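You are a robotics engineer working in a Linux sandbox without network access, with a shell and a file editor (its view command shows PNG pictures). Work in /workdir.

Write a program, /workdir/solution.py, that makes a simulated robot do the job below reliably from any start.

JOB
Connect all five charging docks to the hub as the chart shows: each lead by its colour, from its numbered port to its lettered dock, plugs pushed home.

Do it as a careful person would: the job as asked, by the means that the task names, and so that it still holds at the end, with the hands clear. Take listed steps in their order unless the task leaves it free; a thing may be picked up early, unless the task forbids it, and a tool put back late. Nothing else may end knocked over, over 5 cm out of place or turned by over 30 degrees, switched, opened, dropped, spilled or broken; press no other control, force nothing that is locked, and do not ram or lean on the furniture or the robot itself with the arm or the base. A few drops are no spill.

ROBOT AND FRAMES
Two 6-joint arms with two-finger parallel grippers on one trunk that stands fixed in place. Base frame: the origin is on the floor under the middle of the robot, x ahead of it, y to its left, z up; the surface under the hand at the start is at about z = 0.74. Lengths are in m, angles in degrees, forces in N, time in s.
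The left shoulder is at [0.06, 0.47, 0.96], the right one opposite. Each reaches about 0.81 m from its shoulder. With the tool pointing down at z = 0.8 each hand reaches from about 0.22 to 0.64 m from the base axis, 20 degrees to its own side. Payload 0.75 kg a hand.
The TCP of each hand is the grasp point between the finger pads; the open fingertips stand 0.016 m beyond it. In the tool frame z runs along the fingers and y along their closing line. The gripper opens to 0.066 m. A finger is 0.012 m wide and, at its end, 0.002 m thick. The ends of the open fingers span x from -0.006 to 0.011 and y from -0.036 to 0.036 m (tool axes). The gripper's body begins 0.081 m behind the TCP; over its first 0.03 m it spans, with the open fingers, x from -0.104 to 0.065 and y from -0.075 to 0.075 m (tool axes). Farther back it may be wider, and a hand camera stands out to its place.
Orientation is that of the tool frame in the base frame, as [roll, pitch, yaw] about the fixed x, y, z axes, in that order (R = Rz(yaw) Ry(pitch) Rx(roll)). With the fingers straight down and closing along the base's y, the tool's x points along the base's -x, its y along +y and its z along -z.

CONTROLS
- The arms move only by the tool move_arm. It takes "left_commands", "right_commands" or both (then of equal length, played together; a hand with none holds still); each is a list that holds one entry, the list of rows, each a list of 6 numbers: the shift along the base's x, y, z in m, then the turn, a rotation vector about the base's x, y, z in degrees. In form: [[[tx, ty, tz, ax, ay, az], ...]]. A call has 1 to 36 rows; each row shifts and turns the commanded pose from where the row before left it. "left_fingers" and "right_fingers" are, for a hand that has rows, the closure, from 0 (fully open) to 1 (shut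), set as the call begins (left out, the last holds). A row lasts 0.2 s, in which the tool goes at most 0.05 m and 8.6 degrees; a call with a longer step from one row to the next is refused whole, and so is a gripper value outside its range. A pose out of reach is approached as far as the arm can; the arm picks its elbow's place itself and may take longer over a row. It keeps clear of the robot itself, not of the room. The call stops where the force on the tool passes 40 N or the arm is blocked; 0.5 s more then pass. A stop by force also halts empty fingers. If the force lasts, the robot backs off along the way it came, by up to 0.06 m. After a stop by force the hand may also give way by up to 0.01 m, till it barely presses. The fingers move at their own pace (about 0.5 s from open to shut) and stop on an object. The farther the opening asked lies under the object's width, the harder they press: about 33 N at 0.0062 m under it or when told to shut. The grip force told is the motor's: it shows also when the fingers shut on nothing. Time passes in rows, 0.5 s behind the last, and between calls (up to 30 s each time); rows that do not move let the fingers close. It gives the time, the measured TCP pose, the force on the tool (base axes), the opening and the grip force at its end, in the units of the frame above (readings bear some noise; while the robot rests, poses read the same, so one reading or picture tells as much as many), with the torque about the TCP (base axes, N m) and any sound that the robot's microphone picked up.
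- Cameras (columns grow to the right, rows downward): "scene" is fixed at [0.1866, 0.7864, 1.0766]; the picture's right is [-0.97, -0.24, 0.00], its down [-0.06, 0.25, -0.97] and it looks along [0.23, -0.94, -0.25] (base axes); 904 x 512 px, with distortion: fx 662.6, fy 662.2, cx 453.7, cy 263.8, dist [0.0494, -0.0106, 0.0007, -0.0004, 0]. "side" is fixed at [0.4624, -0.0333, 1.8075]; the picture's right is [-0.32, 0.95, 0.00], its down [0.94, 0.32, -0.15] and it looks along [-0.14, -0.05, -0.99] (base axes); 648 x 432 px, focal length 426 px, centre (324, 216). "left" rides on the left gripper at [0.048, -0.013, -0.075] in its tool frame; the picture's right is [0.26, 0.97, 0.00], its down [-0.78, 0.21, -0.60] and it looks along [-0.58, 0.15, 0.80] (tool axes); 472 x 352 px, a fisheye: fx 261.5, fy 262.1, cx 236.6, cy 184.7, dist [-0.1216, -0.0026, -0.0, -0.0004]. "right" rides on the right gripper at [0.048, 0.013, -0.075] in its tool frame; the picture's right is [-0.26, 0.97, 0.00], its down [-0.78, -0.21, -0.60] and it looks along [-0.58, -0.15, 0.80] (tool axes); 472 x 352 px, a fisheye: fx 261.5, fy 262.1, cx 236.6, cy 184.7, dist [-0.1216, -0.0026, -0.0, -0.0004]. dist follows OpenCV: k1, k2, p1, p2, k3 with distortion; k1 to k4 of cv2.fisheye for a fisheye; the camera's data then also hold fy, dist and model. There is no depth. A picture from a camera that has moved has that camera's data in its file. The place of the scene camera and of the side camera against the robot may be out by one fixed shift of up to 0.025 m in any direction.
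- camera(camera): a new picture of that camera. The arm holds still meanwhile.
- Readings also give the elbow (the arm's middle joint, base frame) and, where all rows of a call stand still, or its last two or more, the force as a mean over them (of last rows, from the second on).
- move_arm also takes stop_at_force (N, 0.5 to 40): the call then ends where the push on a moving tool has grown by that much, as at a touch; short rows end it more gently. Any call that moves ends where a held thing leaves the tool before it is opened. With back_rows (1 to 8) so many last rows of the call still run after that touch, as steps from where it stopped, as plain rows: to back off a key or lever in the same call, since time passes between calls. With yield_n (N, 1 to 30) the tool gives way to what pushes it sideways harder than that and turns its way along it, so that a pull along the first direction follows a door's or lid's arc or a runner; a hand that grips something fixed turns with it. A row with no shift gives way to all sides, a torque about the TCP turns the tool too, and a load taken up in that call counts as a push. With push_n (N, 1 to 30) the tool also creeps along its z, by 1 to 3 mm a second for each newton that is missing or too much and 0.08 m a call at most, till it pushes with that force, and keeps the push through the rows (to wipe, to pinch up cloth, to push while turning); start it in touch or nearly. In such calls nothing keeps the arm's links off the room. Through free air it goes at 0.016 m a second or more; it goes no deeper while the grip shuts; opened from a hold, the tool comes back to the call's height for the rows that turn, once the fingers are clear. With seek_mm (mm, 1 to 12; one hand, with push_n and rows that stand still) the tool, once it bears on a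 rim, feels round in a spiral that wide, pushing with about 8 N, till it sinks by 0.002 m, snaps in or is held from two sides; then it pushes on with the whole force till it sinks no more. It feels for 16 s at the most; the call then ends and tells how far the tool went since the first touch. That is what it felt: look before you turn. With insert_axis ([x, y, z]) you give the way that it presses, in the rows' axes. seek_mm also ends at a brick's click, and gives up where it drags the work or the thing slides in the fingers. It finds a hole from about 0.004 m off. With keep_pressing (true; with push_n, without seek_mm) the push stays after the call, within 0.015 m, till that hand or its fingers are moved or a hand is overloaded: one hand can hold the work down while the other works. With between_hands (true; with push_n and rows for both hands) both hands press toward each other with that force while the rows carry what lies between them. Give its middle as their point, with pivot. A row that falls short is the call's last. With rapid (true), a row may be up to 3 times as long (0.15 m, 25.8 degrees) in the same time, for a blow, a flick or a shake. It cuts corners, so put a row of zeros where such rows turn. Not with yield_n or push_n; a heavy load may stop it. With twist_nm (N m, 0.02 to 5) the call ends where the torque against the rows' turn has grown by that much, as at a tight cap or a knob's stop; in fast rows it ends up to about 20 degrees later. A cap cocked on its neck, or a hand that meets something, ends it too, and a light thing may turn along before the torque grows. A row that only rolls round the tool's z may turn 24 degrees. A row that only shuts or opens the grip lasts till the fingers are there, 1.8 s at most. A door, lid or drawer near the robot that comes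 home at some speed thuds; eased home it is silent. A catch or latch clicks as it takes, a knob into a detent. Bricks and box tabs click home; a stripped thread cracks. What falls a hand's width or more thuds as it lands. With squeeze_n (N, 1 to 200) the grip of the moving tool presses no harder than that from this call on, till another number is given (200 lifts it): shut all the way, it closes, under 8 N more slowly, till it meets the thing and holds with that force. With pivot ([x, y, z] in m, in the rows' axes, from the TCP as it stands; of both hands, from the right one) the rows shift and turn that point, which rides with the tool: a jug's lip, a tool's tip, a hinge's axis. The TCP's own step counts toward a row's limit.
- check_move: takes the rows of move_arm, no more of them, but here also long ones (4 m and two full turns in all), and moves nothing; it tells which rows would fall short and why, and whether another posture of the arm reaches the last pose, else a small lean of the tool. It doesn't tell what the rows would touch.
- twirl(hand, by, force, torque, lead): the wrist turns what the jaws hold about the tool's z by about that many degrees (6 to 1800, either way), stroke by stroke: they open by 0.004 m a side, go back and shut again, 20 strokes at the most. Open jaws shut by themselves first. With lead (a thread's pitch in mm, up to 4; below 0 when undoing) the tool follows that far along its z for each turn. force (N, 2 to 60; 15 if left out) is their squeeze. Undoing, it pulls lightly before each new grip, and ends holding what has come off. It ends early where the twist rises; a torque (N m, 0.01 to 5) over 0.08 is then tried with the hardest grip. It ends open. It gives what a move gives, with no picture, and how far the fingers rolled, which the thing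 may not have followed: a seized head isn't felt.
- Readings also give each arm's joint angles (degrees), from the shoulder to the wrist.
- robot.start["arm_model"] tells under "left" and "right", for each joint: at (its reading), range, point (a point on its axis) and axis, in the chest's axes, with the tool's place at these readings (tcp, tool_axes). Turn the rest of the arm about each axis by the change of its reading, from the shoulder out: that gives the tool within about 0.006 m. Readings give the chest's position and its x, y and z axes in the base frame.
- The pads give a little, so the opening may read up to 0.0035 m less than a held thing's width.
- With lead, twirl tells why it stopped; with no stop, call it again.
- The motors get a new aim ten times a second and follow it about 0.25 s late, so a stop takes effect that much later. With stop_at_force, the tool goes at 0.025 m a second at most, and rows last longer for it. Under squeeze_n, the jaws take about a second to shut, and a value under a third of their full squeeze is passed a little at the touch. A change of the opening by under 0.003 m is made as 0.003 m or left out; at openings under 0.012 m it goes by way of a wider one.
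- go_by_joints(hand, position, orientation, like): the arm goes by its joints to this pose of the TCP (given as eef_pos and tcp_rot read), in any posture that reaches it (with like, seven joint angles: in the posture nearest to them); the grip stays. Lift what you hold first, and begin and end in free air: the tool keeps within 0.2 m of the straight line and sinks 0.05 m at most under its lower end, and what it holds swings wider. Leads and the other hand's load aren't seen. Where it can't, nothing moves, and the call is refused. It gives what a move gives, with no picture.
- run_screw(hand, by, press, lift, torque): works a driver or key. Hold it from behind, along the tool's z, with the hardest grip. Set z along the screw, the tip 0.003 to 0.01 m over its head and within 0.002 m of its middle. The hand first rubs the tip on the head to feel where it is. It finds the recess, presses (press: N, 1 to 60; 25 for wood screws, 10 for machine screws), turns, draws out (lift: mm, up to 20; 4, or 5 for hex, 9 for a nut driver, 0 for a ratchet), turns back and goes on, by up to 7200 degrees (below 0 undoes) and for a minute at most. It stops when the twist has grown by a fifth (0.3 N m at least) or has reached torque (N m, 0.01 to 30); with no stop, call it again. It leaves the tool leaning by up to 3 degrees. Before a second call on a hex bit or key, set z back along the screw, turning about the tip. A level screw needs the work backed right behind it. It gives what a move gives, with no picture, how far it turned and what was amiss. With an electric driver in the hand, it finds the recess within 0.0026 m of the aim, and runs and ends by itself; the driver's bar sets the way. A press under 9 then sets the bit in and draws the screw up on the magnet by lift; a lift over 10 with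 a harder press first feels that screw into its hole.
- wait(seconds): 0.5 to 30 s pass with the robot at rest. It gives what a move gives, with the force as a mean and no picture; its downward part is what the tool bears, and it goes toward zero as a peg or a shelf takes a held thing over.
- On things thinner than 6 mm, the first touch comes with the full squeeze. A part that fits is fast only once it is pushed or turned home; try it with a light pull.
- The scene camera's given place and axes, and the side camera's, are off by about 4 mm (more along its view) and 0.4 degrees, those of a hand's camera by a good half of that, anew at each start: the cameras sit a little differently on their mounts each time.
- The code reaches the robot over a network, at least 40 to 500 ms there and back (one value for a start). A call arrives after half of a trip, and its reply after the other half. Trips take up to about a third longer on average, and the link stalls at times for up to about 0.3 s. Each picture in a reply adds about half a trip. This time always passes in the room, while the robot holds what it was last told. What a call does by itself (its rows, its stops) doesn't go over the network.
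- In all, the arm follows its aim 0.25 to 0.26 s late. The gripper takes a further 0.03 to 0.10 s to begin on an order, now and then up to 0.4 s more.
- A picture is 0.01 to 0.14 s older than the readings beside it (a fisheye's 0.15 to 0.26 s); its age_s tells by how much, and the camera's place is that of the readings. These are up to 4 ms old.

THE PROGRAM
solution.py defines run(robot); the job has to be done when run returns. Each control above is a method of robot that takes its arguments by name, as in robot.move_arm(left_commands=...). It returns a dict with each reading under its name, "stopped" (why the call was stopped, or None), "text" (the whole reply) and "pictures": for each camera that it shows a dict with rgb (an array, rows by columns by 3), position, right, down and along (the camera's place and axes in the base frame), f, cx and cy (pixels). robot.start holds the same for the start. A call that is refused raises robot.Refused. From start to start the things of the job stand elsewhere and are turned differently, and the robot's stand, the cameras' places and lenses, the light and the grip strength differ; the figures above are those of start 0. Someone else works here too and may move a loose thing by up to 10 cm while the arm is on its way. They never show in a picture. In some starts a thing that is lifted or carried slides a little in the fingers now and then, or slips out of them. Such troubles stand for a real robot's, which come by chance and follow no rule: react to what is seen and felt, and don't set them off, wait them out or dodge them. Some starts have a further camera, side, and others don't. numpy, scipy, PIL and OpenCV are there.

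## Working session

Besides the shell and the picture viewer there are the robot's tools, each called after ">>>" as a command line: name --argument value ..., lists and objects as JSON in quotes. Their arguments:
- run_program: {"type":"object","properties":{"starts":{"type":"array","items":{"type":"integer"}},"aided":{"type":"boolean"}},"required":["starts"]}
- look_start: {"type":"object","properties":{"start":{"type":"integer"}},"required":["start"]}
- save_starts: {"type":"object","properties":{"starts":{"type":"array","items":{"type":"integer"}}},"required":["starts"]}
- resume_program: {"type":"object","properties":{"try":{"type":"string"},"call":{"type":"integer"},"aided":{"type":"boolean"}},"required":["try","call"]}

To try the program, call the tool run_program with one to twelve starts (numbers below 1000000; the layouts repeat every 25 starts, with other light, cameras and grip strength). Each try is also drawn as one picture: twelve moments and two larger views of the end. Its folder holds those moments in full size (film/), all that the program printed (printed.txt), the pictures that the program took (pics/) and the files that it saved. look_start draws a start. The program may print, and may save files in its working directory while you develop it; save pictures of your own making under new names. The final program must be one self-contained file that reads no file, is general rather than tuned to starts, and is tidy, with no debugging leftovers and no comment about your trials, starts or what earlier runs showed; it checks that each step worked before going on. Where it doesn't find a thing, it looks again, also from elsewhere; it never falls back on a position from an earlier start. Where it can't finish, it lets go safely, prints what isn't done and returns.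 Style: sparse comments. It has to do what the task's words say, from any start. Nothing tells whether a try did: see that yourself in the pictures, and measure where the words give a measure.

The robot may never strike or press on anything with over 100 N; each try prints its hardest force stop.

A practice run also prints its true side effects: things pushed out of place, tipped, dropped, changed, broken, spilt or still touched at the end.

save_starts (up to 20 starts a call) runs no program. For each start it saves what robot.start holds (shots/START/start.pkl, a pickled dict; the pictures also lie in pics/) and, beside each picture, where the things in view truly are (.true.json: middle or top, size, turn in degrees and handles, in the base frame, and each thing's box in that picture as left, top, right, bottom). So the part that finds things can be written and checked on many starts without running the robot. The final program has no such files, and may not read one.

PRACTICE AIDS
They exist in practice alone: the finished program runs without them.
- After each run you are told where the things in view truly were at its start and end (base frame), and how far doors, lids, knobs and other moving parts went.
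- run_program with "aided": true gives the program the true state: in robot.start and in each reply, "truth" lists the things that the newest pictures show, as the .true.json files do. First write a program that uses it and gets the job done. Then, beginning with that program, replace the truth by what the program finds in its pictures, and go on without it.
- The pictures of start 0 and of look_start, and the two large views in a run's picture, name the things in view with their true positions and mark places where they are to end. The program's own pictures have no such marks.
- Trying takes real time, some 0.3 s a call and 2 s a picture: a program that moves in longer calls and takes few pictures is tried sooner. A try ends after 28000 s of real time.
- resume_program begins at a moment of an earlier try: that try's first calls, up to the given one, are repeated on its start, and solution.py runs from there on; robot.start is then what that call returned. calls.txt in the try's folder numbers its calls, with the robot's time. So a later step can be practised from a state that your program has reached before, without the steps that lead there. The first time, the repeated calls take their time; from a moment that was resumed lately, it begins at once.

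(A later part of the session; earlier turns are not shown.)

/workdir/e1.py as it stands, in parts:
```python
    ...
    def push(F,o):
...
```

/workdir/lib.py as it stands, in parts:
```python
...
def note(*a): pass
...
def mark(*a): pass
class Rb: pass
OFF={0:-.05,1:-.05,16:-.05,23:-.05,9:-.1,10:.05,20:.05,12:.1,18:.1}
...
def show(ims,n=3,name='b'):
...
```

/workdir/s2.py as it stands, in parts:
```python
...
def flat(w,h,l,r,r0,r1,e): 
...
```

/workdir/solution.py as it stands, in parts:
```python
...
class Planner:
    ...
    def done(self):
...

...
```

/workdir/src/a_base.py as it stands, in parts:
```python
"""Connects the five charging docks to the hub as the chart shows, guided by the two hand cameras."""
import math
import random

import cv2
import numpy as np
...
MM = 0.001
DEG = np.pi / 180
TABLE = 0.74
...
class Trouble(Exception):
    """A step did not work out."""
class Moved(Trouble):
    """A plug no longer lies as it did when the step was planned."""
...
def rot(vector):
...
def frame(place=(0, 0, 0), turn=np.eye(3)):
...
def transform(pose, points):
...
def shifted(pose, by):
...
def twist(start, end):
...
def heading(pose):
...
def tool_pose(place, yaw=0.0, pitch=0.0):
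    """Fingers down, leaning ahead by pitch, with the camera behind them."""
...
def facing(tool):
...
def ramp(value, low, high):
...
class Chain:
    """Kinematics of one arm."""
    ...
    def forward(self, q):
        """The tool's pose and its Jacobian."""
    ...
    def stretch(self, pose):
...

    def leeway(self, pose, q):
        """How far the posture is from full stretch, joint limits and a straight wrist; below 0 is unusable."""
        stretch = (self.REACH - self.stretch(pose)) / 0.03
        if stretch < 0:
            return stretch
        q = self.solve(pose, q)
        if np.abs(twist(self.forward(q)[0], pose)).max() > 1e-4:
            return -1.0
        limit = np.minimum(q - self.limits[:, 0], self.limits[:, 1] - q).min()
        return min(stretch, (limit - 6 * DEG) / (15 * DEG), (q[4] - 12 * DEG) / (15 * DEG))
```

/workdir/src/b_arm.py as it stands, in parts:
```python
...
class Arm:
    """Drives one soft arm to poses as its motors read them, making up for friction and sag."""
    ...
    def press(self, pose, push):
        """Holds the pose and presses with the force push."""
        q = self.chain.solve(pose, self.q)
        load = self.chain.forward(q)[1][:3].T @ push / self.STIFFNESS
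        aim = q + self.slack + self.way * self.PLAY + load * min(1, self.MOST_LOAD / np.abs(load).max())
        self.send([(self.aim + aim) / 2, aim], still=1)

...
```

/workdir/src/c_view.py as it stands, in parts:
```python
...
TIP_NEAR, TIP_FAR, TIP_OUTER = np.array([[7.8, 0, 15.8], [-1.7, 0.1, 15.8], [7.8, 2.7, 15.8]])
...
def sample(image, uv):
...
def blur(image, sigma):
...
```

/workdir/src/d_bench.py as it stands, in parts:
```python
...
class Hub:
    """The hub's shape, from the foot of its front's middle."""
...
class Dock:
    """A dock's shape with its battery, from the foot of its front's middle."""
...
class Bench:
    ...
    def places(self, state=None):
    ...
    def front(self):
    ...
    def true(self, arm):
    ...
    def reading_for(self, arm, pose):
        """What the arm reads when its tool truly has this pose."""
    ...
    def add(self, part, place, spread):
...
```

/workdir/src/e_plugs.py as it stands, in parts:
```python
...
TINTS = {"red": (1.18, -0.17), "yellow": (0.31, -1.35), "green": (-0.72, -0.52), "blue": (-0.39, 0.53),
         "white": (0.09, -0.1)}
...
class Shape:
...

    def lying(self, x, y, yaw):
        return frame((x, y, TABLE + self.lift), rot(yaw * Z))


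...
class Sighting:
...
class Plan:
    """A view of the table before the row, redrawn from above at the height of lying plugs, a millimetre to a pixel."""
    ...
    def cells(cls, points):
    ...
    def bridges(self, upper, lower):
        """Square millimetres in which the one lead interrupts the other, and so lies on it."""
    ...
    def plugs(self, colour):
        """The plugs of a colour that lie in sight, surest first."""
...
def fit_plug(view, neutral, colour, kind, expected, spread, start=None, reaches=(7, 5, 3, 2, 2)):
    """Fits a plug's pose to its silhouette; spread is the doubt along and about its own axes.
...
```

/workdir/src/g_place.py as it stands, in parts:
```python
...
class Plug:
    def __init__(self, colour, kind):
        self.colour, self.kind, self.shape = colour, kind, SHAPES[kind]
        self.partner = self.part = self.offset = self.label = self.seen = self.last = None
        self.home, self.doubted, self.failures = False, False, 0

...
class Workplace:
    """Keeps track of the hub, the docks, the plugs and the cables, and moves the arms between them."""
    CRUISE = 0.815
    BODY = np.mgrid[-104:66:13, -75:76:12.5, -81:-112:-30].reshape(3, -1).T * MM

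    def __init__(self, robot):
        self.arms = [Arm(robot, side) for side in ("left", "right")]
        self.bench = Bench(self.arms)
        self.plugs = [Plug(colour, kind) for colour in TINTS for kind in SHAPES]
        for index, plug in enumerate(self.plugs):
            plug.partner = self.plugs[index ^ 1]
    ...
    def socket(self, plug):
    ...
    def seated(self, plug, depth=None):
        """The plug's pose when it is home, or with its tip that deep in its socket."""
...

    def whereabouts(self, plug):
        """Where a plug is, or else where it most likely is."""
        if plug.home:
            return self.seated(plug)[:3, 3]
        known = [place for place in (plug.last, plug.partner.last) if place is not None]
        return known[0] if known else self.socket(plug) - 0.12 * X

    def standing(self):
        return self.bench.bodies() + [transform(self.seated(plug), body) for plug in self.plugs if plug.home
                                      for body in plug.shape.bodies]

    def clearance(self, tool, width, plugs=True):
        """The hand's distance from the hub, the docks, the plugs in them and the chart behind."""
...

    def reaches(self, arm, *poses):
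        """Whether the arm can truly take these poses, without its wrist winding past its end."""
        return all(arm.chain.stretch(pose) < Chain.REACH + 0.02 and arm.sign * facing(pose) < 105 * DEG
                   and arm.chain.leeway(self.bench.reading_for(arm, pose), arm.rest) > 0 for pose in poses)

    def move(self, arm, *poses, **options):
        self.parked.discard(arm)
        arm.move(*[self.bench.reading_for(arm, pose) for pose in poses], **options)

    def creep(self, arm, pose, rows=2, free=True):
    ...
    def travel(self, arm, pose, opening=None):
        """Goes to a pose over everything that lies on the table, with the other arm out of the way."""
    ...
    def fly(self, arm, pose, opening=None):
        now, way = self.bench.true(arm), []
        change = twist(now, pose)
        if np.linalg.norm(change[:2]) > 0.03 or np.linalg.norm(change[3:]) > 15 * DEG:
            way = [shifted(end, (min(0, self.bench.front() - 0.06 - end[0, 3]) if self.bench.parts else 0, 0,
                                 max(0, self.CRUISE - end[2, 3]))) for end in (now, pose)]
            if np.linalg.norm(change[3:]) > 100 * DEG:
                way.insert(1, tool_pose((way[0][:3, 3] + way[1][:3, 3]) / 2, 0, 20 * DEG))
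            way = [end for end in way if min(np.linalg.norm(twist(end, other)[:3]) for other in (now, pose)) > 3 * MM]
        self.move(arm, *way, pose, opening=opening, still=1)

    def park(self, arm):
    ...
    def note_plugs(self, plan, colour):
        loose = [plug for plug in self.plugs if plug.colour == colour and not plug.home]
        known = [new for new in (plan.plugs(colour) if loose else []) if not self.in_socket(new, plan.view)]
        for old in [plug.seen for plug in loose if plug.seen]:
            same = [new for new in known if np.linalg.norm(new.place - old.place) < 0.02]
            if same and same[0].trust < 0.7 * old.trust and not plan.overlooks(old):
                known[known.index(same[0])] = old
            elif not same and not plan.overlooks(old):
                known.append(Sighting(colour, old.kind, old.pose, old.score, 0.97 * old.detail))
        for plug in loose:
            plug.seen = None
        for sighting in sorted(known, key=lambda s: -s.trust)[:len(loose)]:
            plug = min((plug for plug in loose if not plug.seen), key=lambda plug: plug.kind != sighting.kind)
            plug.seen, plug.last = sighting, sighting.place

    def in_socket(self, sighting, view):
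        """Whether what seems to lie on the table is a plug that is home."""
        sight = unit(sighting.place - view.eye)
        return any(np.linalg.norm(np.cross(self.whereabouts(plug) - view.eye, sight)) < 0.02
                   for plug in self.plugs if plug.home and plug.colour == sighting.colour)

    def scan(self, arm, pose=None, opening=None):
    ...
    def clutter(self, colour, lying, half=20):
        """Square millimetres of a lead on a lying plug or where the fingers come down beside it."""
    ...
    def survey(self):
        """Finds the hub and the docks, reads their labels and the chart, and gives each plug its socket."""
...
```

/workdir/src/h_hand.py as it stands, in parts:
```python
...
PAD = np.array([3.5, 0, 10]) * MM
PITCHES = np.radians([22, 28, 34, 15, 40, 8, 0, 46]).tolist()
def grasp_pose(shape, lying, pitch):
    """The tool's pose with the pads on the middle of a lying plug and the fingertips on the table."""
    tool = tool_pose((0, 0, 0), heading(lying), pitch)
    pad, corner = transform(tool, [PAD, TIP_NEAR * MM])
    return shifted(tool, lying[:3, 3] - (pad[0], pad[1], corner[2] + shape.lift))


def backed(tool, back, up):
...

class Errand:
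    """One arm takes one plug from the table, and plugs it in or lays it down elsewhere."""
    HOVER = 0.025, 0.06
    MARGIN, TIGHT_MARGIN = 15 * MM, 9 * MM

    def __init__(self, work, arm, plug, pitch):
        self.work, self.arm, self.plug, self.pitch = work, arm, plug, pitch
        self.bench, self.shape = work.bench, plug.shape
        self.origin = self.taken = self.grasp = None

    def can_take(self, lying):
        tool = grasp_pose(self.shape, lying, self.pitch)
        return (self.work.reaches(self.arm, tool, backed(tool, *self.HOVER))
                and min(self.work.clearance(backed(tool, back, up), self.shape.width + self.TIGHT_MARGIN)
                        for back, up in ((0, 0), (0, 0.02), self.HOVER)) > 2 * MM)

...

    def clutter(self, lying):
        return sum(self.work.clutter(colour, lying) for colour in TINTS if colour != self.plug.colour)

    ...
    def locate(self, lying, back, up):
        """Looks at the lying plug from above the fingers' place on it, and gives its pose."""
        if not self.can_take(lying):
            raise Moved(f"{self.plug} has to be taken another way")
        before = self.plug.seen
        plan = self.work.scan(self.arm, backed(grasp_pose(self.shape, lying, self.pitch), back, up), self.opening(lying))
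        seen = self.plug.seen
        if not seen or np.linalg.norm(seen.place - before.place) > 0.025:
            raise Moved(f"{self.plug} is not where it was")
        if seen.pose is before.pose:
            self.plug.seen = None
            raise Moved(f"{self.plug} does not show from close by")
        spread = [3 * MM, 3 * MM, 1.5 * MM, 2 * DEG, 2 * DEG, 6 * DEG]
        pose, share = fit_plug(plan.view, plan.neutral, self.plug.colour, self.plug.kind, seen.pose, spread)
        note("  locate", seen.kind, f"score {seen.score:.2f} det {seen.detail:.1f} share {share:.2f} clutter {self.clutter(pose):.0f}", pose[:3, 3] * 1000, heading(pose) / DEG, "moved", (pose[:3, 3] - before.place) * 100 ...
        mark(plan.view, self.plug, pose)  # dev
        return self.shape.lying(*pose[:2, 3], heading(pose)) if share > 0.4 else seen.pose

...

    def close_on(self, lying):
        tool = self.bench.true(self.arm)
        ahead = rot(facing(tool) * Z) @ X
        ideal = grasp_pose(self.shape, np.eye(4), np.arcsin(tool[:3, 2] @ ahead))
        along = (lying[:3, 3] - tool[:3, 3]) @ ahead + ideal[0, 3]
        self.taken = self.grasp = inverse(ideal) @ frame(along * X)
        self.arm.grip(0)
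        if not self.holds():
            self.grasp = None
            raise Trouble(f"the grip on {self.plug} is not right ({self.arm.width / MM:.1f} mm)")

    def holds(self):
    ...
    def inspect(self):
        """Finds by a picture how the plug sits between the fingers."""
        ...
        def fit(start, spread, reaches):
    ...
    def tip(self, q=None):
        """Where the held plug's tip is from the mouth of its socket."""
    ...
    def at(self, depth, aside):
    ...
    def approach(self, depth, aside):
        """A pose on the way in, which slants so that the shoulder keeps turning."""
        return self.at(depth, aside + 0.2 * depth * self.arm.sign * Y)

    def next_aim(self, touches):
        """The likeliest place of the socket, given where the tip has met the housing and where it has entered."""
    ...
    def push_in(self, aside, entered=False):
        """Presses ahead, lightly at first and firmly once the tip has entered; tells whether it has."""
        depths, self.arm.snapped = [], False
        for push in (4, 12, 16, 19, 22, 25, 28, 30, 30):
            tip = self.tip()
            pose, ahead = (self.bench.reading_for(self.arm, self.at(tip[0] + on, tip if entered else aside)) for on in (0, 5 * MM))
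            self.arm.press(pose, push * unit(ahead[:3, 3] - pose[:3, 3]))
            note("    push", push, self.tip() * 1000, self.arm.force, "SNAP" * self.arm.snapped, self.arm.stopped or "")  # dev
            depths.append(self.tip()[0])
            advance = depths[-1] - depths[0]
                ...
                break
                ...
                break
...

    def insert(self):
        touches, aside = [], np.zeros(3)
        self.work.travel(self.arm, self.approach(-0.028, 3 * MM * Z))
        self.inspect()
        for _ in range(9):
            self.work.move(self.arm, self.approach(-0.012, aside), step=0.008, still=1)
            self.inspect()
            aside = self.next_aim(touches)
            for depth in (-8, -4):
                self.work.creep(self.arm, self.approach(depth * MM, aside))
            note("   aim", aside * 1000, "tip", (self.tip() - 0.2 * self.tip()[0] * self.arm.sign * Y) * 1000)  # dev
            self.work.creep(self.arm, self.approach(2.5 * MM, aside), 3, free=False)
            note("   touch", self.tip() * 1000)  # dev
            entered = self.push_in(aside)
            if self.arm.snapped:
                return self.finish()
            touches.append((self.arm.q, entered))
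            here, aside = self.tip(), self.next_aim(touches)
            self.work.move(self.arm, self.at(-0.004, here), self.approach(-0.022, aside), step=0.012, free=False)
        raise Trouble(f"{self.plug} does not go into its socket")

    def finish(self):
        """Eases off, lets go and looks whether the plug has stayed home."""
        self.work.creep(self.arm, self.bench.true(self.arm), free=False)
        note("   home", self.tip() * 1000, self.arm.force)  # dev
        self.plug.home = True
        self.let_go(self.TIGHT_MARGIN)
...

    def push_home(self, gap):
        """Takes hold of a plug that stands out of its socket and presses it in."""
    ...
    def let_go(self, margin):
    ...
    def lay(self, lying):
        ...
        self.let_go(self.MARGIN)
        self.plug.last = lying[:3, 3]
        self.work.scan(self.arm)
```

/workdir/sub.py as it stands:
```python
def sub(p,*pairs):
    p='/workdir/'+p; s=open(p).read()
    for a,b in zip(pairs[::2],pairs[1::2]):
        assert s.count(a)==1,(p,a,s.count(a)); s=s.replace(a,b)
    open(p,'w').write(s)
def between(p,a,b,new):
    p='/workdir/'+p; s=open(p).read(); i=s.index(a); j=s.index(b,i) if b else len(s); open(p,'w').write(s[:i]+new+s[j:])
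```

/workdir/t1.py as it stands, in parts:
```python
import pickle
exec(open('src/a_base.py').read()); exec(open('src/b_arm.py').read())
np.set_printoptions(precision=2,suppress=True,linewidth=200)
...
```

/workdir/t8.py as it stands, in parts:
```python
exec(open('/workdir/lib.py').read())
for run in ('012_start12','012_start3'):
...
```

```bash
cd /workdir; cp -r src src_v1; cat > src/i_order.py <<'EOF'


# ---------------------------------------------------------------- the order of moves

def hull(*groups):
    return cv2.convexHull(np.float32(np.concatenate(groups) / MM))


def outside(region, place):
    """How far a place lies outside a convex region."""
    return -cv2.pointPolygonTest(region, (place[0] / MM, place[1] / MM), True) * MM


def behind(pose, distance):
    return pose[:2, 3] - distance * pose[:2, 0]


class Planner:
    """Chooses moves, each an errand and a pose on the table to lay its plug in, or None for the plug's socket.

    Leads with short ways come first, and flat plugs before round ones. Plugs that a lead would sweep or cover are set
    aside beforehand. Leads with long ways are walked, plug by plug, along the lane behind the finished ones.
    """
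    LENGTH, TAIL, LEASH, LANE = 0.42, 0.06, 0.265, 0.205

    def __init__(self, work):
        self.work, self.lane = work, work.bench.front() - self.LANE
        self.leads = sorted(zip(work.plugs[::2], work.plugs[1::2]), key=lambda lead: sum(abs(self.way(plug)) for plug in lead))
        middle = tool_pose((self.lane, 0, TABLE), 0, PITCHES[0])
        self.reach = {arm: Chain.REACH + arm.chain.stretch(middle) - arm.chain.stretch(work.bench.reading_for(arm, middle))
                      for arm in work.arms}

    def way(self, plug):
        return self.work.socket(plug)[1] - self.work.pose_of(plug)[1, 3]

    def footprint(self, first, second):
        """The corners of the area that a lead takes up with its plugs in these poses."""
        depth = 0.19 * np.sqrt(max(0.1, 1 - (np.linalg.norm(first[:2, 3] - second[:2, 3]) / self.LENGTH) ** 2))
        return np.array([behind(pose, back) for pose in (first, second) for back in (-0.015, depth)])

    def area(self, plug):
        return self.footprint(self.work.pose_of(plug), self.work.pose_of(plug.partner))

    def claim(self, lead):
        """All that a lead will pass over until it is connected."""
        final = self.footprint(*map(self.work.seated, lead))
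        walked = not any(plug.home for plug in lead) and min(abs(self.way(plug)) for plug in lead) > 0.18
        return hull(self.area(lead[0]), final, final - (0.12 * walked, 0))

    def pull(self, plug, pose):
        """How far the other end of its lead is dragged when a plug is brought to a pose."""
        return np.linalg.norm(behind(pose, self.TAIL) - behind(self.work.pose_of(plug.partner), self.TAIL)) - self.LEASH

    def spare(self, errands, spot):
        """Roughly how much reach the best of the errands has left on a spot."""
        tools = {errand.pitch: tool_pose(spot[:3, 3] + 0.012 * Z, heading(spot), errand.pitch) for errand in errands}
        return max([self.reach[errand.arm] - errand.arm.chain.stretch(tools[errand.pitch]) for errand in errands] + [-1])

    def spots(self, plug, xs):
        """Poses on the table, turned the way that the cable lets a plug lie there, each with what speaks against it."""
        work, ys = self.work, self.work.bench.places()[:, 1]
        others = [other for other in work.plugs if other is not plug and not other.home]
        arches = [hull(self.area(flat)) for flat, _ in self.leads if flat.home and flat.partner.home]
        litter = blur(sum(layer for colour, layer in work.cables.items() if colour != plug.colour), 11)
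        for x in xs:
            for y in np.arange(max(ys.min() - 0.22, -0.56), min(ys.max() + 0.24, 0.56), 0.01):
                away = (x, y) - work.pose_of(plug.partner)[:2, 3]
                chord = np.arctan2(away[1], away[0])
                bend = min(2.6 * np.sqrt(max(0, 1 - np.linalg.norm(away) / self.LENGTH)), abs(chord))
                spot = plug.shape.lying(x, y, np.sign(chord) * min(abs(chord) - bend, 60 * DEG))
                cost = 4 * max(0, self.pull(plug, spot)) + 0.4 * sample(litter, Plan.cells(spot[:3, 3]))
                cost += sum(4 * max(0, 0.06 - np.linalg.norm(work.pose_of(other)[:2, 3] - (x, y))) for other in others)
                yield cost + sum(3 * max(0, 0.025 - outside(arch, (x, y))) for arch in arches), spot

    def overtakes(self, plug, spot, berth=0.0):
        partner = self.work.pose_of(plug.partner)[1, 3]
        return not plug.partner.home and (spot[1, 3] - partner) * np.sign(self.work.pose_of(plug)[1, 3] - partner) < berth

    def best_move(self, plug, rated):
        """The move to the best of the rated spots that an arm can bring the plug to."""
        takers = self.work.takers(plug)
        spots = [spot for _, spot in sorted(rated, key=lambda pair: pair[0]) if self.spare(takers, spot) > 0.012]
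        for spot in spots[:25]:
            errand = easiest(takers, lambda errand: errand.ease_at(spot))
            if errand:
                return errand, spot

    def insertion(self, plug):
        errand = easiest(self.work.takers(plug), Errand.ease_in)
        return errand and (errand, None)

    def walk(self, plug):
        """A move along the lane that brings a plug nearer to its socket or within reach of the arm that serves it."""
        goal, inserters = self.work.socket(plug)[1], self.work.inserters(plug)
        move = self.best_move(plug, [(cost + abs(spot[1, 3] - goal) + 0.5 * abs(spot[0, 3] - self.lane)
                                      - 2 * np.clip(self.spare(inserters, spot), 0, 0.04), spot)
                                     for cost, spot in self.spots(plug, (self.lane, self.lane - 0.025))
                                     if not self.overtakes(plug, spot, 0.06)])
        if move and (abs(move[1][1, 3] - goal) < abs(self.way(plug)) - 0.04
                     or not self.insertion(plug) and self.spare(inserters, move[1]) > 0.02):
            return move

    def advance(self, plug):
        insertion, partner = self.insertion(plug), plug.partner
        follows = not partner.home and self.way(partner) * self.way(plug) > 0 and abs(self.way(partner)) > 0.15
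        if insertion and not (follows and self.pull(plug, self.work.seated(plug)) > 0.025):
            return insertion
        for walker in [partner, plug] if insertion else [plug] + [partner] * follows:
            move = self.walk(walker)
            if move:
                return move
        return insertion

    def lies_under(self, plug, other):
        return self.work.layers[plug.colour] < self.work.layers[other.colour]

    def in_the_way(self, plug, spot):
        """The loose plugs that a move would sweep or cover, the outermost first."""
        work, target = self.work, self.work.seated(plug) if spot is None else spot
        after = self.footprint(target, work.pose_of(plug.partner))
        found = [other for other in work.plugs if other.seen and other.colour != plug.colour and outside(
            hull(after) if self.lies_under(other, plug) else hull(after, self.area(plug)), other.seen.place) < 0.022]
        if plug.partner.seen and spot is None and outside(
                hull(target[None, :2, 3], behind(target, 0.14)[None]), plug.partner.seen.place) < 0.03:
            found.append(plug.partner)
        return sorted(found, key=lambda other: -abs(other.seen.place[1] - after[:, 1].mean()))

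    def set_aside(self, plug, busy):
        """A move that takes a plug out of the way of the leads before it, or first a plug that lies on its lead."""
        work, here = self.work, plug.seen.place
        others = [other for other in work.plugs if other.seen and other.colour != plug.colour]
        rank = {colour: rank for rank, colour in enumerate(lead[0].colour for lead in self.leads)}
        for other in sorted(others, key=lambda other: -abs(other.seen.place[1] - here[1])):
            if (rank[other.colour] > rank[plug.colour] and self.lies_under(plug, other) and other.asides < 3
                    and outside(hull(self.area(plug)), other.seen.place) < 0.015):
                return self.set_aside(other, busy)
        claims = [self.claim(lead) for lead in self.leads[:rank[plug.colour]] if not all(end.home for end in lead)]
        if plug.colour == busy.colour:
            claims.append(hull(work.seated(busy)[None, :2, 3], behind(work.seated(busy), 0.14)[None]))
        tops = [hull(self.area(other)) for other in others if other.kind == "flat" and self.lies_under(plug, other)]
        rated = []
        for cost, spot in self.spots(plug, self.lane + np.array([-0.04, -0.02, 0, 0.04, 0.08, 0.12])):
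            place, covered = spot[:2, 3], hull(self.footprint(spot, work.pose_of(plug.partner)))
            cost += np.linalg.norm(place - here[:2]) + 0.12 * self.overtakes(plug, spot) + 0.03 * abs(heading(spot))
            cost += sum(6 * max(0, 0.04 - outside(claim, place)) for claim in claims)
            cost += 0.06 * sum(outside(top, place) < 0.01 for top in tops)
            cost += 0.04 * sum(outside(covered, other.seen.place) < 0.015 for other in others)
            rated.append((cost - np.clip(self.spare(work.inserters(plug), spot), 0, 0.03), spot))
        move = self.best_move(plug, rated)
        if move and np.linalg.norm(move[1][:2, 3] - here[:2]) > 0.015:
            move[0].plug.asides += 1
            return move

    def next_plug(self):
        return next((plug for lead in self.leads for plug in lead if not plug.home), None)

    def next_move(self, plug):
        move = self.advance(plug)
        for other in self.in_the_way(move[0].plug, move[1]) if move else []:
            aside = other.asides < 3 and self.set_aside(other, plug)
            if aside:
                return aside
        return move
EOF
cat > /tmp/ed.py <<'EOF'
import sys; sys.path.insert(0,'/workdir')
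from sub import *
sub('src/a_base.py',"import math\nimport random\n\n","")
sub('src/b_arm.py',
'''        load = self.chain.forward(q)[1][:3].T @ push / self.STIFFNESS
''','''        give = self.chain.forward(q)[1][:3] / self.STIFFNESS
        excess = push @ give[:, 0] - np.clip(push @ give[:, 0], -self.MOST_LOAD, self.MOST_LOAD)
        load = (push - excess / give[1, 0] * Y) @ give
''','''"""Holds the pose and presses with the force push."""''','''"""Holds the pose and presses with the force push, slanting it where the shoulder is too weak."""''')
sub('src/e_plugs.py','''    def lying(self, x, y, yaw):
        return frame((x, y, TABLE + self.lift), rot(yaw * Z))''','''    def lying(self, x, y, yaw, roll=0.0):
        return frame((x, y, TABLE + self.lift + 0.4 * self.width * abs(np.sin(roll))), rot(yaw * Z) @ rot(roll * X))''')
sub('src/g_place.py',
"self.home, self.doubted, self.failures = False, False, 0","self.home, self.doubted, self.failures, self.asides = False, False, 0, 0",
"CRUISE = 0.815","CRUISE = 0.825",
"plug.seen, plug.last = sighting, sighting.place","plug.seen, plug.last = sighting, sighting.pose",
"np.cross(self.whereabouts(plug) - view.eye, sight)","np.cross(self.seated(plug)[:3, 3] - view.eye, sight)")
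between('src/g_place.py','    def whereabouts(self, plug):','    def standing(self):','''    def pose_of(self, plug):
        """Where a plug is, or else where it most likely is."""
        if plug.home:
            return self.seated(plug)
        known = [pose for pose in (plug.last, plug.partner.last) if pose is not None]
        return known[0] if known else self.seated(plug, -0.1)

''')
between('src/g_place.py','    def reaches(self, arm, *poses):','    def move(self, arm, *poses','''    def leeway(self, arm, *poses):
        """How easily the arm truly takes these poses, up to 1; below 0 it cannot."""
        if max(arm.chain.stretch(pose) for pose in poses) > Chain.REACH + 0.03:
            return -1
        return min([arm.chain.leeway(self.bench.reading_for(arm, pose), arm.rest) for pose in poses] + [1])

''')
sub('src/g_place.py','''            if np.linalg.norm(change[3:]) > 100 * DEG:
                way.insert(1, tool_pose((way[0][:3, 3] + way[1][:3, 3]) / 2, 0, 20 * DEG))
''','''            ends = np.array([np.r_[end[:3, 3], arm.chain.winding(end)] for end in way])
            stages = np.linspace(*ends, int(abs(ends[1, 3] - ends[0, 3]) / (100 * DEG)) * 2 + 2)[1:-1]
            way[1:1] = [tool_pose(stage[:3], stage[3], 10 * DEG) for stage in stages]
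''')
sub('src/a_base.py','''    def leeway(self, pose, q):''','''    def winding(self, pose):
        """The tool's yaw, counted on the side that the wrist turns through."""
        ahead = np.arctan2(*(transform(pose, self.wrist) - self.points[1])[1::-1])
        return ahead + (facing(pose) - ahead + np.pi) % (2 * np.pi) - np.pi

    def leeway(self, pose, q):''')
sub('src/h_hand.py','''    tool = tool_pose((0, 0, 0), heading(lying), pitch)
    pad, corner = transform(tool, [PAD, TIP_NEAR * MM])
    return shifted(tool, lying[:3, 3] - (pad[0], pad[1], corner[2] + shape.lift))
''','''    pad, corner = transform(tool_pose((0, 0, 0), 0, pitch), [PAD, TIP_NEAR * MM])
    return lying @ tool_pose((-pad[0], 0, -corner[2] - shape.lift), 0, pitch)
''','''class Errand:
''','''def easiest(errands, ease):
    """The errand that is easiest both to take up and by the given measure; None if none can be done."""
    rated = [(min(errand.ease, ease(errand)), errand) for errand in errands]
    rated = [(value - abs(errand.pitch - PITCHES[0]), errand) for value, errand in rated if value > 0.1]
    return max(rated, key=lambda pair: pair[0])[1] if rated else None


class Errand:
''',"self.origin = self.taken = self.grasp = None\n","self.origin = self.taken = self.grasp = None\n        self.ease = 1\n",
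"        if not self.can_take(lying):\n","        if self.ease_at(lying, 0.5 * MM) < -0.2:\n")
between('src/h_hand.py','    def can_take(self, lying):','    def clutter(self, lying):','''    def ease_at(self, lying, berth=2.5 * MM):
        """The arm's leeway for taking the plug up there; -1 if the hand has no room."""
        tool = grasp_pose(self.shape, lying, self.pitch)
        leeway = self.work.leeway(self.arm, tool, backed(tool, *self.HOVER))
        poses = [backed(tool, back, up) for back, up in ((0, 0), (0, 0.02), self.HOVER) if leeway > -0.3]
        return leeway if all(self.work.clearance(pose, self.shape.width + self.TIGHT_MARGIN) > berth for pose in poses) else -1

    def ease_in(self):
        deep, home, back = (grasp_pose(self.shape, self.work.seated(self.plug, depth), self.pitch) for depth in (0.012, None, -0.03))
        return self.work.leeway(self.arm, deep, back) + 0.1 if self.work.clearance(home, self.shape.width, False) > 3 * MM else -1

''')
between('src/h_hand.py','        spread = [3 * MM, 3 * MM, 1.5 * MM, 2 * DEG','    def close_on(self','''        fits = [fit_plug(plan.view, plan.neutral, self.plug.colour, self.plug.kind,
                         self.shape.lying(*seen.place[:2], heading(seen.pose), roll * DEG),
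                         [3 * MM, 3 * MM, 1.5 * MM, (2 + abs(roll) / 3) * DEG, 2 * DEG, 6 * DEG])
                for roll in ((0, -25, 25) if self.plug.kind == "flat" else (0,))]
        pose, share = max(fits, key=lambda fit: fit[1] + 0.1 * (fit is fits[0]))
        roll = 0 if pose is fits[0][0] else np.arcsin(pose[2, 1])
        note("  locate", seen.kind, f"score {seen.score:.2f} det {seen.detail:.1f} share {share:.2f} clutter {self.clutter(pose):.0f}", pose[:3, 3] * 1000, heading(pose) / DEG, "roll", roll / DEG, "moved", (pose[:3, 3] - before.place) * 1000)  # dev
        mark(plan.view, self.plug, pose)  # dev
        return self.shape.lying(*pose[:2, 3], heading(pose), roll) if share > 0.4 else seen.pose

    def take(self):
        expected = self.clutter(self.plug.seen.pose)
        lying = self.locate(self.plug.seen.pose, *self.HOVER)
        if self.clutter(lying) > expected + 40:
            raise Moved(f"another lead lies by {self.plug}")
        lying = self.locate(lying, 0, 0.018)
        tool = grasp_pose(self.shape, lying, self.pitch)
        tool = shifted(tool, abs(tool[2, 1]) * (self.arm.width - 0.8 * self.shape.width) / 2 * Z)
        self.work.move(self.arm, shifted(tool, 7 * MM * Z), step=0.008)
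        self.work.creep(self.arm, shifted(tool, -1.5 * MM * Z), 3, free=False)
        note("  down", twist(tool, self.bench.true(self.arm))[:3] * 1000, self.arm.force)  # dev
        if self.bench.true(self.arm)[2, 3] - tool[2, 3] > 4.5 * MM:
            raise Trouble(f"the fingers have come down on something beside {self.plug}")
        if self.arm.force[2] > 9:
            self.work.creep(self.arm, shifted(self.bench.true(self.arm), 0.5 * MM * Z), 1, free=False)
            note("  eased", twist(tool, self.bench.true(self.arm))[:3] * 1000, self.arm.force)  # dev
        self.close_on(lying)
        self.origin, self.plug.seen = lying, None
        self.work.move(self.arm, backed(tool, 0.004, 0.012), backed(tool, 0.02, 0.045), step=0.02, still=1)
        self.inspect()

''')
sub('src/h_hand.py','''        tool = self.bench.true(self.arm)
        ahead = rot(facing(tool) * Z) @ X
''','''        tool, ahead = self.bench.true(self.arm), lying[:3, 0]
''','''        return self.at(depth, aside + 0.2 * depth * self.arm.sign * Y)''','''        return self.at(depth, aside + 0.2 * (depth + 2 * MM) * self.arm.sign * Y)''',
"(4, 12, 16, 19, 22, 25, 28, 30, 30)","(4, 12, 17, 21, 24, 27, 30, 32, 32)",
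"self.plug.last = lying[:3, 3]","self.plug.last = lying")
between('src/h_hand.py','    def insert(self):','    def finish(self):','''    def insert(self):
        touches, aside = [], np.zeros(3)
        stretched = ramp(self.arm.chain.stretch(self.at(0, aside)), 0.53, 0.56)
        lead = np.array([0, 0.9 * stretched * self.arm.sign, 0.5]) * MM
        self.work.travel(self.arm, self.approach(-0.028, 3 * MM * Z))
        self.inspect()
        for _ in range(10):
            self.work.move(self.arm, self.approach(-0.012, aside + lead), step=0.008, still=1)
            self.inspect()
            aside = self.next_aim(touches)
            for depth in (-8, -4):
                self.work.creep(self.arm, self.approach(depth * MM, aside + lead))
            note("   aim", aside * 1000, "tip", self.tip() * 1000, "lead", lead * 1000, stretched)  # dev
            self.work.creep(self.arm, self.approach(2 * MM, aside + lead), 3, free=False)
            note("   touch", self.tip() * 1000)  # dev
            touch, miss = self.arm.q, (self.tip() - aside) * (0, 1, 1)
            entered = self.push_in(aside + lead / 2)
            if self.arm.snapped:
                return self.finish()
            touches.append((self.arm.q if entered else touch, entered))
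            lead = np.clip(lead - 0.35 * np.clip(miss, -2 * MM, 2 * MM), -2.5 * MM, 2.5 * MM)
            here, aside = self.tip(), self.next_aim(touches)
            self.work.move(self.arm, self.at(-0.004, here), self.approach(-0.022, aside), step=0.012, free=False)
        raise Trouble(f"{self.plug} does not go into its socket")

''')
EOF
python3 /tmp/ed.py
cat > src/j_job.py <<'EOF'


# ---------------------------------------------------------------- the job

class Job(Workplace):
    PATIENCE = 8

    def __init__(self, robot):
        super().__init__(robot)
        self.layers, self.known_inserters, self.known_takers = dict.fromkeys(TINTS, 0), {}, {}

    def errands(self, plug):
        return [Errand(self, arm, plug, pitch) for pitch in PITCHES for arm in self.arms]

    def inserters(self, plug):
        if plug not in self.known_inserters:
            self.known_inserters[plug] = [errand for errand in self.errands(plug) if errand.ease_in() > 0.1]
        return self.known_inserters[plug]

    def takers(self, plug):
        if plug not in self.known_takers:
            errands = self.errands(plug) if plug.seen else []
            for errand in errands:
                errand.ease = errand.ease_at(plug.seen.pose)
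            self.known_takers[plug] = [errand for errand in errands if errand.ease > 0.1]
        return self.known_takers[plug]

    def scan_from(self, x, y, z, pitch):
        arm = max(self.arms, key=lambda arm: arm.sign * y + 0.02 * (arm not in self.parked))
        pose = tool_pose((x, y, z), 0, pitch)
        return self.scan(arm, pose, Arm.OPEN) if self.leeway(arm, pose) > -0.1 else None

    def search(self, plug, looks):
        """Looks for a plug, first near where it was."""
        ys, near = self.bench.places()[:, 1], self.pose_of(plug)[:2, 3]
        stations = [(x, y, z) for x, z in ((0.33, 0.9), (0.26, 0.88), (0.4, 0.87))
                    for y in np.arange(ys.min() - 0.15 + 0.03 * (plug.failures % 3), ys.max() + 0.2, 0.09)]
        stations.sort(key=lambda station: np.hypot(station[0] + 0.05 - near[0], station[1] - near[1]))
        for station in stations[:looks]:
            if not (plug.seen and plug.seen.score > 0.66):
                self.scan_from(*station, (15 if abs(station[1]) < 0.2 else 5) * DEG)

    def examine_crossings(self, planner):
        """Looks which lead lies on top wherever a plug lies within another lead."""
        above = []
        for first, second in itertools.combinations([lead[0] for lead in planner.leads], 2):
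            inside = [end for lead, other in ((first, second), (second, first)) for end in (lead, lead.partner)
                      if outside(hull(planner.area(other)), self.pose_of(end)[:2, 3]) < 0.022]
            evidence = 0
            for x, aside in ((0.25, 0), (0.3, 0.04), (0.25, -0.04)):
                if inside and abs(evidence) < 8:
                    plan = self.scan_from(x, np.mean([behind(self.pose_of(end), 0.1)[1] for end in inside]) + aside, 0.86, 5 * DEG)
                    evidence += plan.bridges(first.colour, second.colour) - plan.bridges(second.colour, first.colour) if plan else 0
            if inside:
                note("crossing", first.colour, second.colour, evidence)  # dev
                above.append((first.colour, second.colour) if evidence > 0 else (second.colour, first.colour))
        for upper, lower in above * len(above):
            self.layers[upper] = max(self.layers[upper], self.layers[lower] + 1)

    def handle(self, errand, spot):
        """Carries a plug to its socket, or to the pose spot on the table."""
        plug = errand.plug
        note(plug, plug.label, errand.arm.side, round(errand.pitch / DEG), "from", plug.seen.place * 1000, round(heading(plug.seen.pose) / DEG), "via", None if spot is None else (spot[:2, 3] * 1000, round(heading(spot) / DEG)))  # dev
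        try:
            errand.take()
            self.cables[plug.colour][:], self.sharpness[:] = 0, 2.2
            if spot is None:
                errand.insert()
            else:
                errand.lay(spot)
        except Moved:
            raise
        except Trouble:
            self.recover(errand)
            raise

    def recover(self, errand):
        """Lays a plug that is still in the hand back where it was, or else lifts the empty hand clear."""
        arm, tool = errand.arm, self.bench.true(errand.arm)
        if errand.grasp is not None and errand.origin is not None and errand.holds():
            self.move(arm, shifted(tool, min(0, self.bench.front() - 0.05 - tool[0, 3]) * X), step=0.012, free=False)
            return errand.lay(errand.origin)
        if errand.origin is not None and not errand.plug.home:
            errand.plug.last = errand.shape.lying(*tool[:2, 3], facing(tool))
        errand.let_go(Errand.TIGHT_MARGIN)
        self.scan(arm)

    def verify(self, plug):
        """Looks closely whether a plug is home, and presses it in if it stands out."""
        errand = easiest(self.errands(plug), Errand.ease_in)
        tool, colouring = grasp_pose(plug.shape, self.seated(plug), errand.pitch), 0
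        for back, aside in ((0.02, 0), (0.035, 0.025), (0.01, -0.02)):
            view = self.scan(errand.arm, shifted(backed(tool, back, 0.05), aside * errand.arm.sign * Y), 0.04).view
            gap, colouring = self.gap(view, plug), colouring + self.colouring(view, plug) / 3
            if gap is not None and gap < 2.2 * MM:
                break
        plug.doubted = False
        if gap is None and colouring < 0.5:
            plug.home, plug.last = False, self.seated(plug, -0.04)
            raise Trouble(f"{plug} has come out")
        if gap is not None and gap > 2.2 * MM:
            plug.failures += 1
            try:
                errand.push_home(gap)
            except Trouble:
                self.recover(errand)
                raise

    def step(self, planner, plug):
        """Makes the next move toward connecting a plug."""
        for other in self.plugs:
            if not other.home and not other.seen and (other is plug or other.failures < 2):
                self.search(other, 40 if other is plug else 5)
                other.failures += not other.seen
        self.known_takers = {}
        move = planner.next_move(plug)
        if not move:
            plug.seen = None
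            raise Trouble(f"{plug} cannot be taken up")
        self.handle(*move)
        overhead()  # dev

    def connect(self):
        for plug in self.plugs:
            self.search(plug, 6)
        planner, checked = Planner(self), False
        self.examine_crossings(planner)
        for _ in range(90):
            doubted = [plug for plug in self.plugs if plug.home and plug.doubted and plug.failures < self.PATIENCE]
            plug = min(doubted, key=lambda plug: self.socket(plug)[1]) if doubted else planner.next_plug()
            if checked if plug is None else plug.failures >= self.PATIENCE:
                return
            if overtime(): return  # dev
            try:
                if doubted:
                    self.verify(plug)
                elif plug:
                    checked = False
                    self.step(planner, plug)
                else:
                    checked = True
                    for plug in self.plugs:
                        plug.doubted = True
            except Trouble as trouble:
                print(trouble)
                plug.failures += 0.25 if isinstance(trouble, Moved) else 1


def run(robot):
    job = Job(robot)
    try:
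        job.survey()
        job.connect()
    except Trouble as trouble:
        print(trouble)
    for arm in job.arms:
        try:
            job.park(arm)
        except Trouble as trouble:
            print(trouble)
    for plug in job.plugs:
        if not plug.home or plug.doubted:
            print(f"not done: {plug} is not home")
EOF
sed -i 's/^import cv2$/import itertools\n\nimport cv2/' src/a_base.py; head -8 src/a_base.py
cat > p1.py <<'EOF'
exec(open('/workdir/lib.py').read())
import json
def paint(job,p):
    job.cables[p.colour][:]=0
    a,b=job.pose_of(p),job.pose_of(p.partner); t=np.linspace(0,1,40)[:,None]
    for k in np.arange(0.02,0.4,0.005):
        P=[behind(a,.023),behind(a,k),behind(b,k),behind(b,.023)]; c=(1-t)**3*P[0]+3*t*(1-t)**2*P[1]+3*t*t*(1-t)*P[2]+t**3*P[3]
        if np.linalg.norm(np.diff(c,axis=0),axis=1).sum()>0.375: break
    cv2.polylines(job.cables[p.colour],[Plan.cells(c).astype(np.int32)],False,1,4)
    for q in (a,b): cv2.fillConvexPoly(job.cables[p.colour],cv2.convexHull(Plan.cells(transform(q,p.shape.grip)).astype(np.int32)),1)
def put(job,p,pose):
    if pose is None: p.home,p.seen=True,None
    else: p.seen=Sighting(p.colour,p.kind,pose,0.9,4); p.last=pose
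def fake(s):
    rb=Rb(); rb.start=pickle.load(open(f'/workdir/shots/{s}/start.pkl','rb')); job=Job(rb); o=OFF.get(s%25,0)
    job.bench.add(Hub,np.array([0.525,-0.005+o]),(1e-3,1e-3))
    for y in (0.25,0.16,-0.175,-0.265,-0.355): job.bench.add(Dock,np.array([0.525,y+o]),(1e-3,1e-3))
    T={}
    for f in glob.glob(f'/workdir/shots/{s}/pics/*.true.json'):
        for t in json.load(open(f))['things']:
            if 'plug' in t['name']: T[tuple(t['name'].split()[:2])]=t
    chart=dict(yellow=(0,3),red=(1,1),green=(2,4),blue=(3,2),white=(4,5))
    for p in job.plugs:
        p.part,p.offset=(0,Hub.SOCKETS[chart[p.colour][0]]) if p.kind=='flat' else (chart[p.colour][1],Dock.SOCKETS[0])
    for p in job.plugs:
        t=T.get((p.colour,p.kind))
        if t is None:
            u=T.get((p.colour,p.partner.kind)) or dict(centre=[0.42,o+dict(green=.25,red=.07,yellow=0,white=-.2,blue=-.33)[p.colour]+(0.045 if p.kind=='round' else -0.045),0],yaw=-90)
            t=dict(centre=np.add(u['centre'],(0,0.09 if p.kind=='flat' else -0.09,0)),yaw=u['yaw'])
        put(job,p,p.shape.lying(*t['centre'][:2],(t['yaw']+90)*DEG))
    for p in job.plugs[::2]: paint(job,p)
    job.layers=dict(red=4,blue=3,yellow=2,green=1,white=0)
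    return job
def pic(job,txt):
    im=np.full((450,1240,3),90,np.uint8)
    for c,bgr in (('white',(255,255,255)),('green',(0,200,0)),('yellow',(0,220,255)),('blue',(255,100,0)),('red',(0,0,255))): im[job.cables[c]>0.5]=bgr
    im=np.ascontiguousarray(cv2.resize(im[:390,80:1160][::-1,::-1],None,fx=1/3.2,fy=1/3.2,interpolation=cv2.INTER_AREA)); cv2.putText(im,txt,(2,118),0,0.4,(0,255,255),1); im[:2]=0; im[:,:2]=0; return im
if __name__=='__main__':
  ims=[]
  for s in map(int,sys.argv[1:]):
    job=fake(s); t=time.time(); P=Planner(job); out=[]; ims.append(pic(job,str(s)))
    while P.next_plug() and len(out)<40:
        job.known_takers={}; m=P.next_move(P.next_plug())
        if not m: out.append(f'STUCK {P.next_plug()}'); break
        e,spot=m; p=e.plug; put(job,p,spot); paint(job,p)
        out.append(p.colour[0]+p.kind[0]+(f'({spot[0,3]*100:.0f},{spot[1,3]*100:.0f},{heading(spot)/DEG:.0f})' if spot is not None else f'={e.arm.side[0].upper()}{e.pitch/DEG:.0f}')); ims.append(pic(job,out[-1]))
    print(s,'o',OFF.get(s,0),len(out),f'{time.time()-t:.0f}s',' '.join(out),flush=True)
  show(ims[:44],4)
EOF
python3 p1.py 2 3
```

```text
"""Connects the five charging docks to the hub as the chart shows, guided by the two hand cameras."""
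import itertools

import cv2
import numpy as np
from scipy.ndimage import gaussian_filter1d
from scipy.optimize import linear_sum_assignment
from scipy.spatial.transform import RotationTraceback (most recent call last):
  File "/workdir/p1.py", line 43, in <module>
    job.known_takers={}; m=P.next_move(P.next_plug())
                           ~~~~~~~~~~~^^^^^^^^^^^^^^^
  File "/workdir/src/i_order.py", line 158, in next_move
    move = self.advance(plug)
  File "/workdir/src/i_order.py", line 108, in advance
    for walker in [partner, plug] if insertion else [plug] + [partner] * follows:
                                                             ~~~~~~~~~~^~~~~~~~~
TypeError: can't multiply sequence by non-int of type 'numpy.bool'
```

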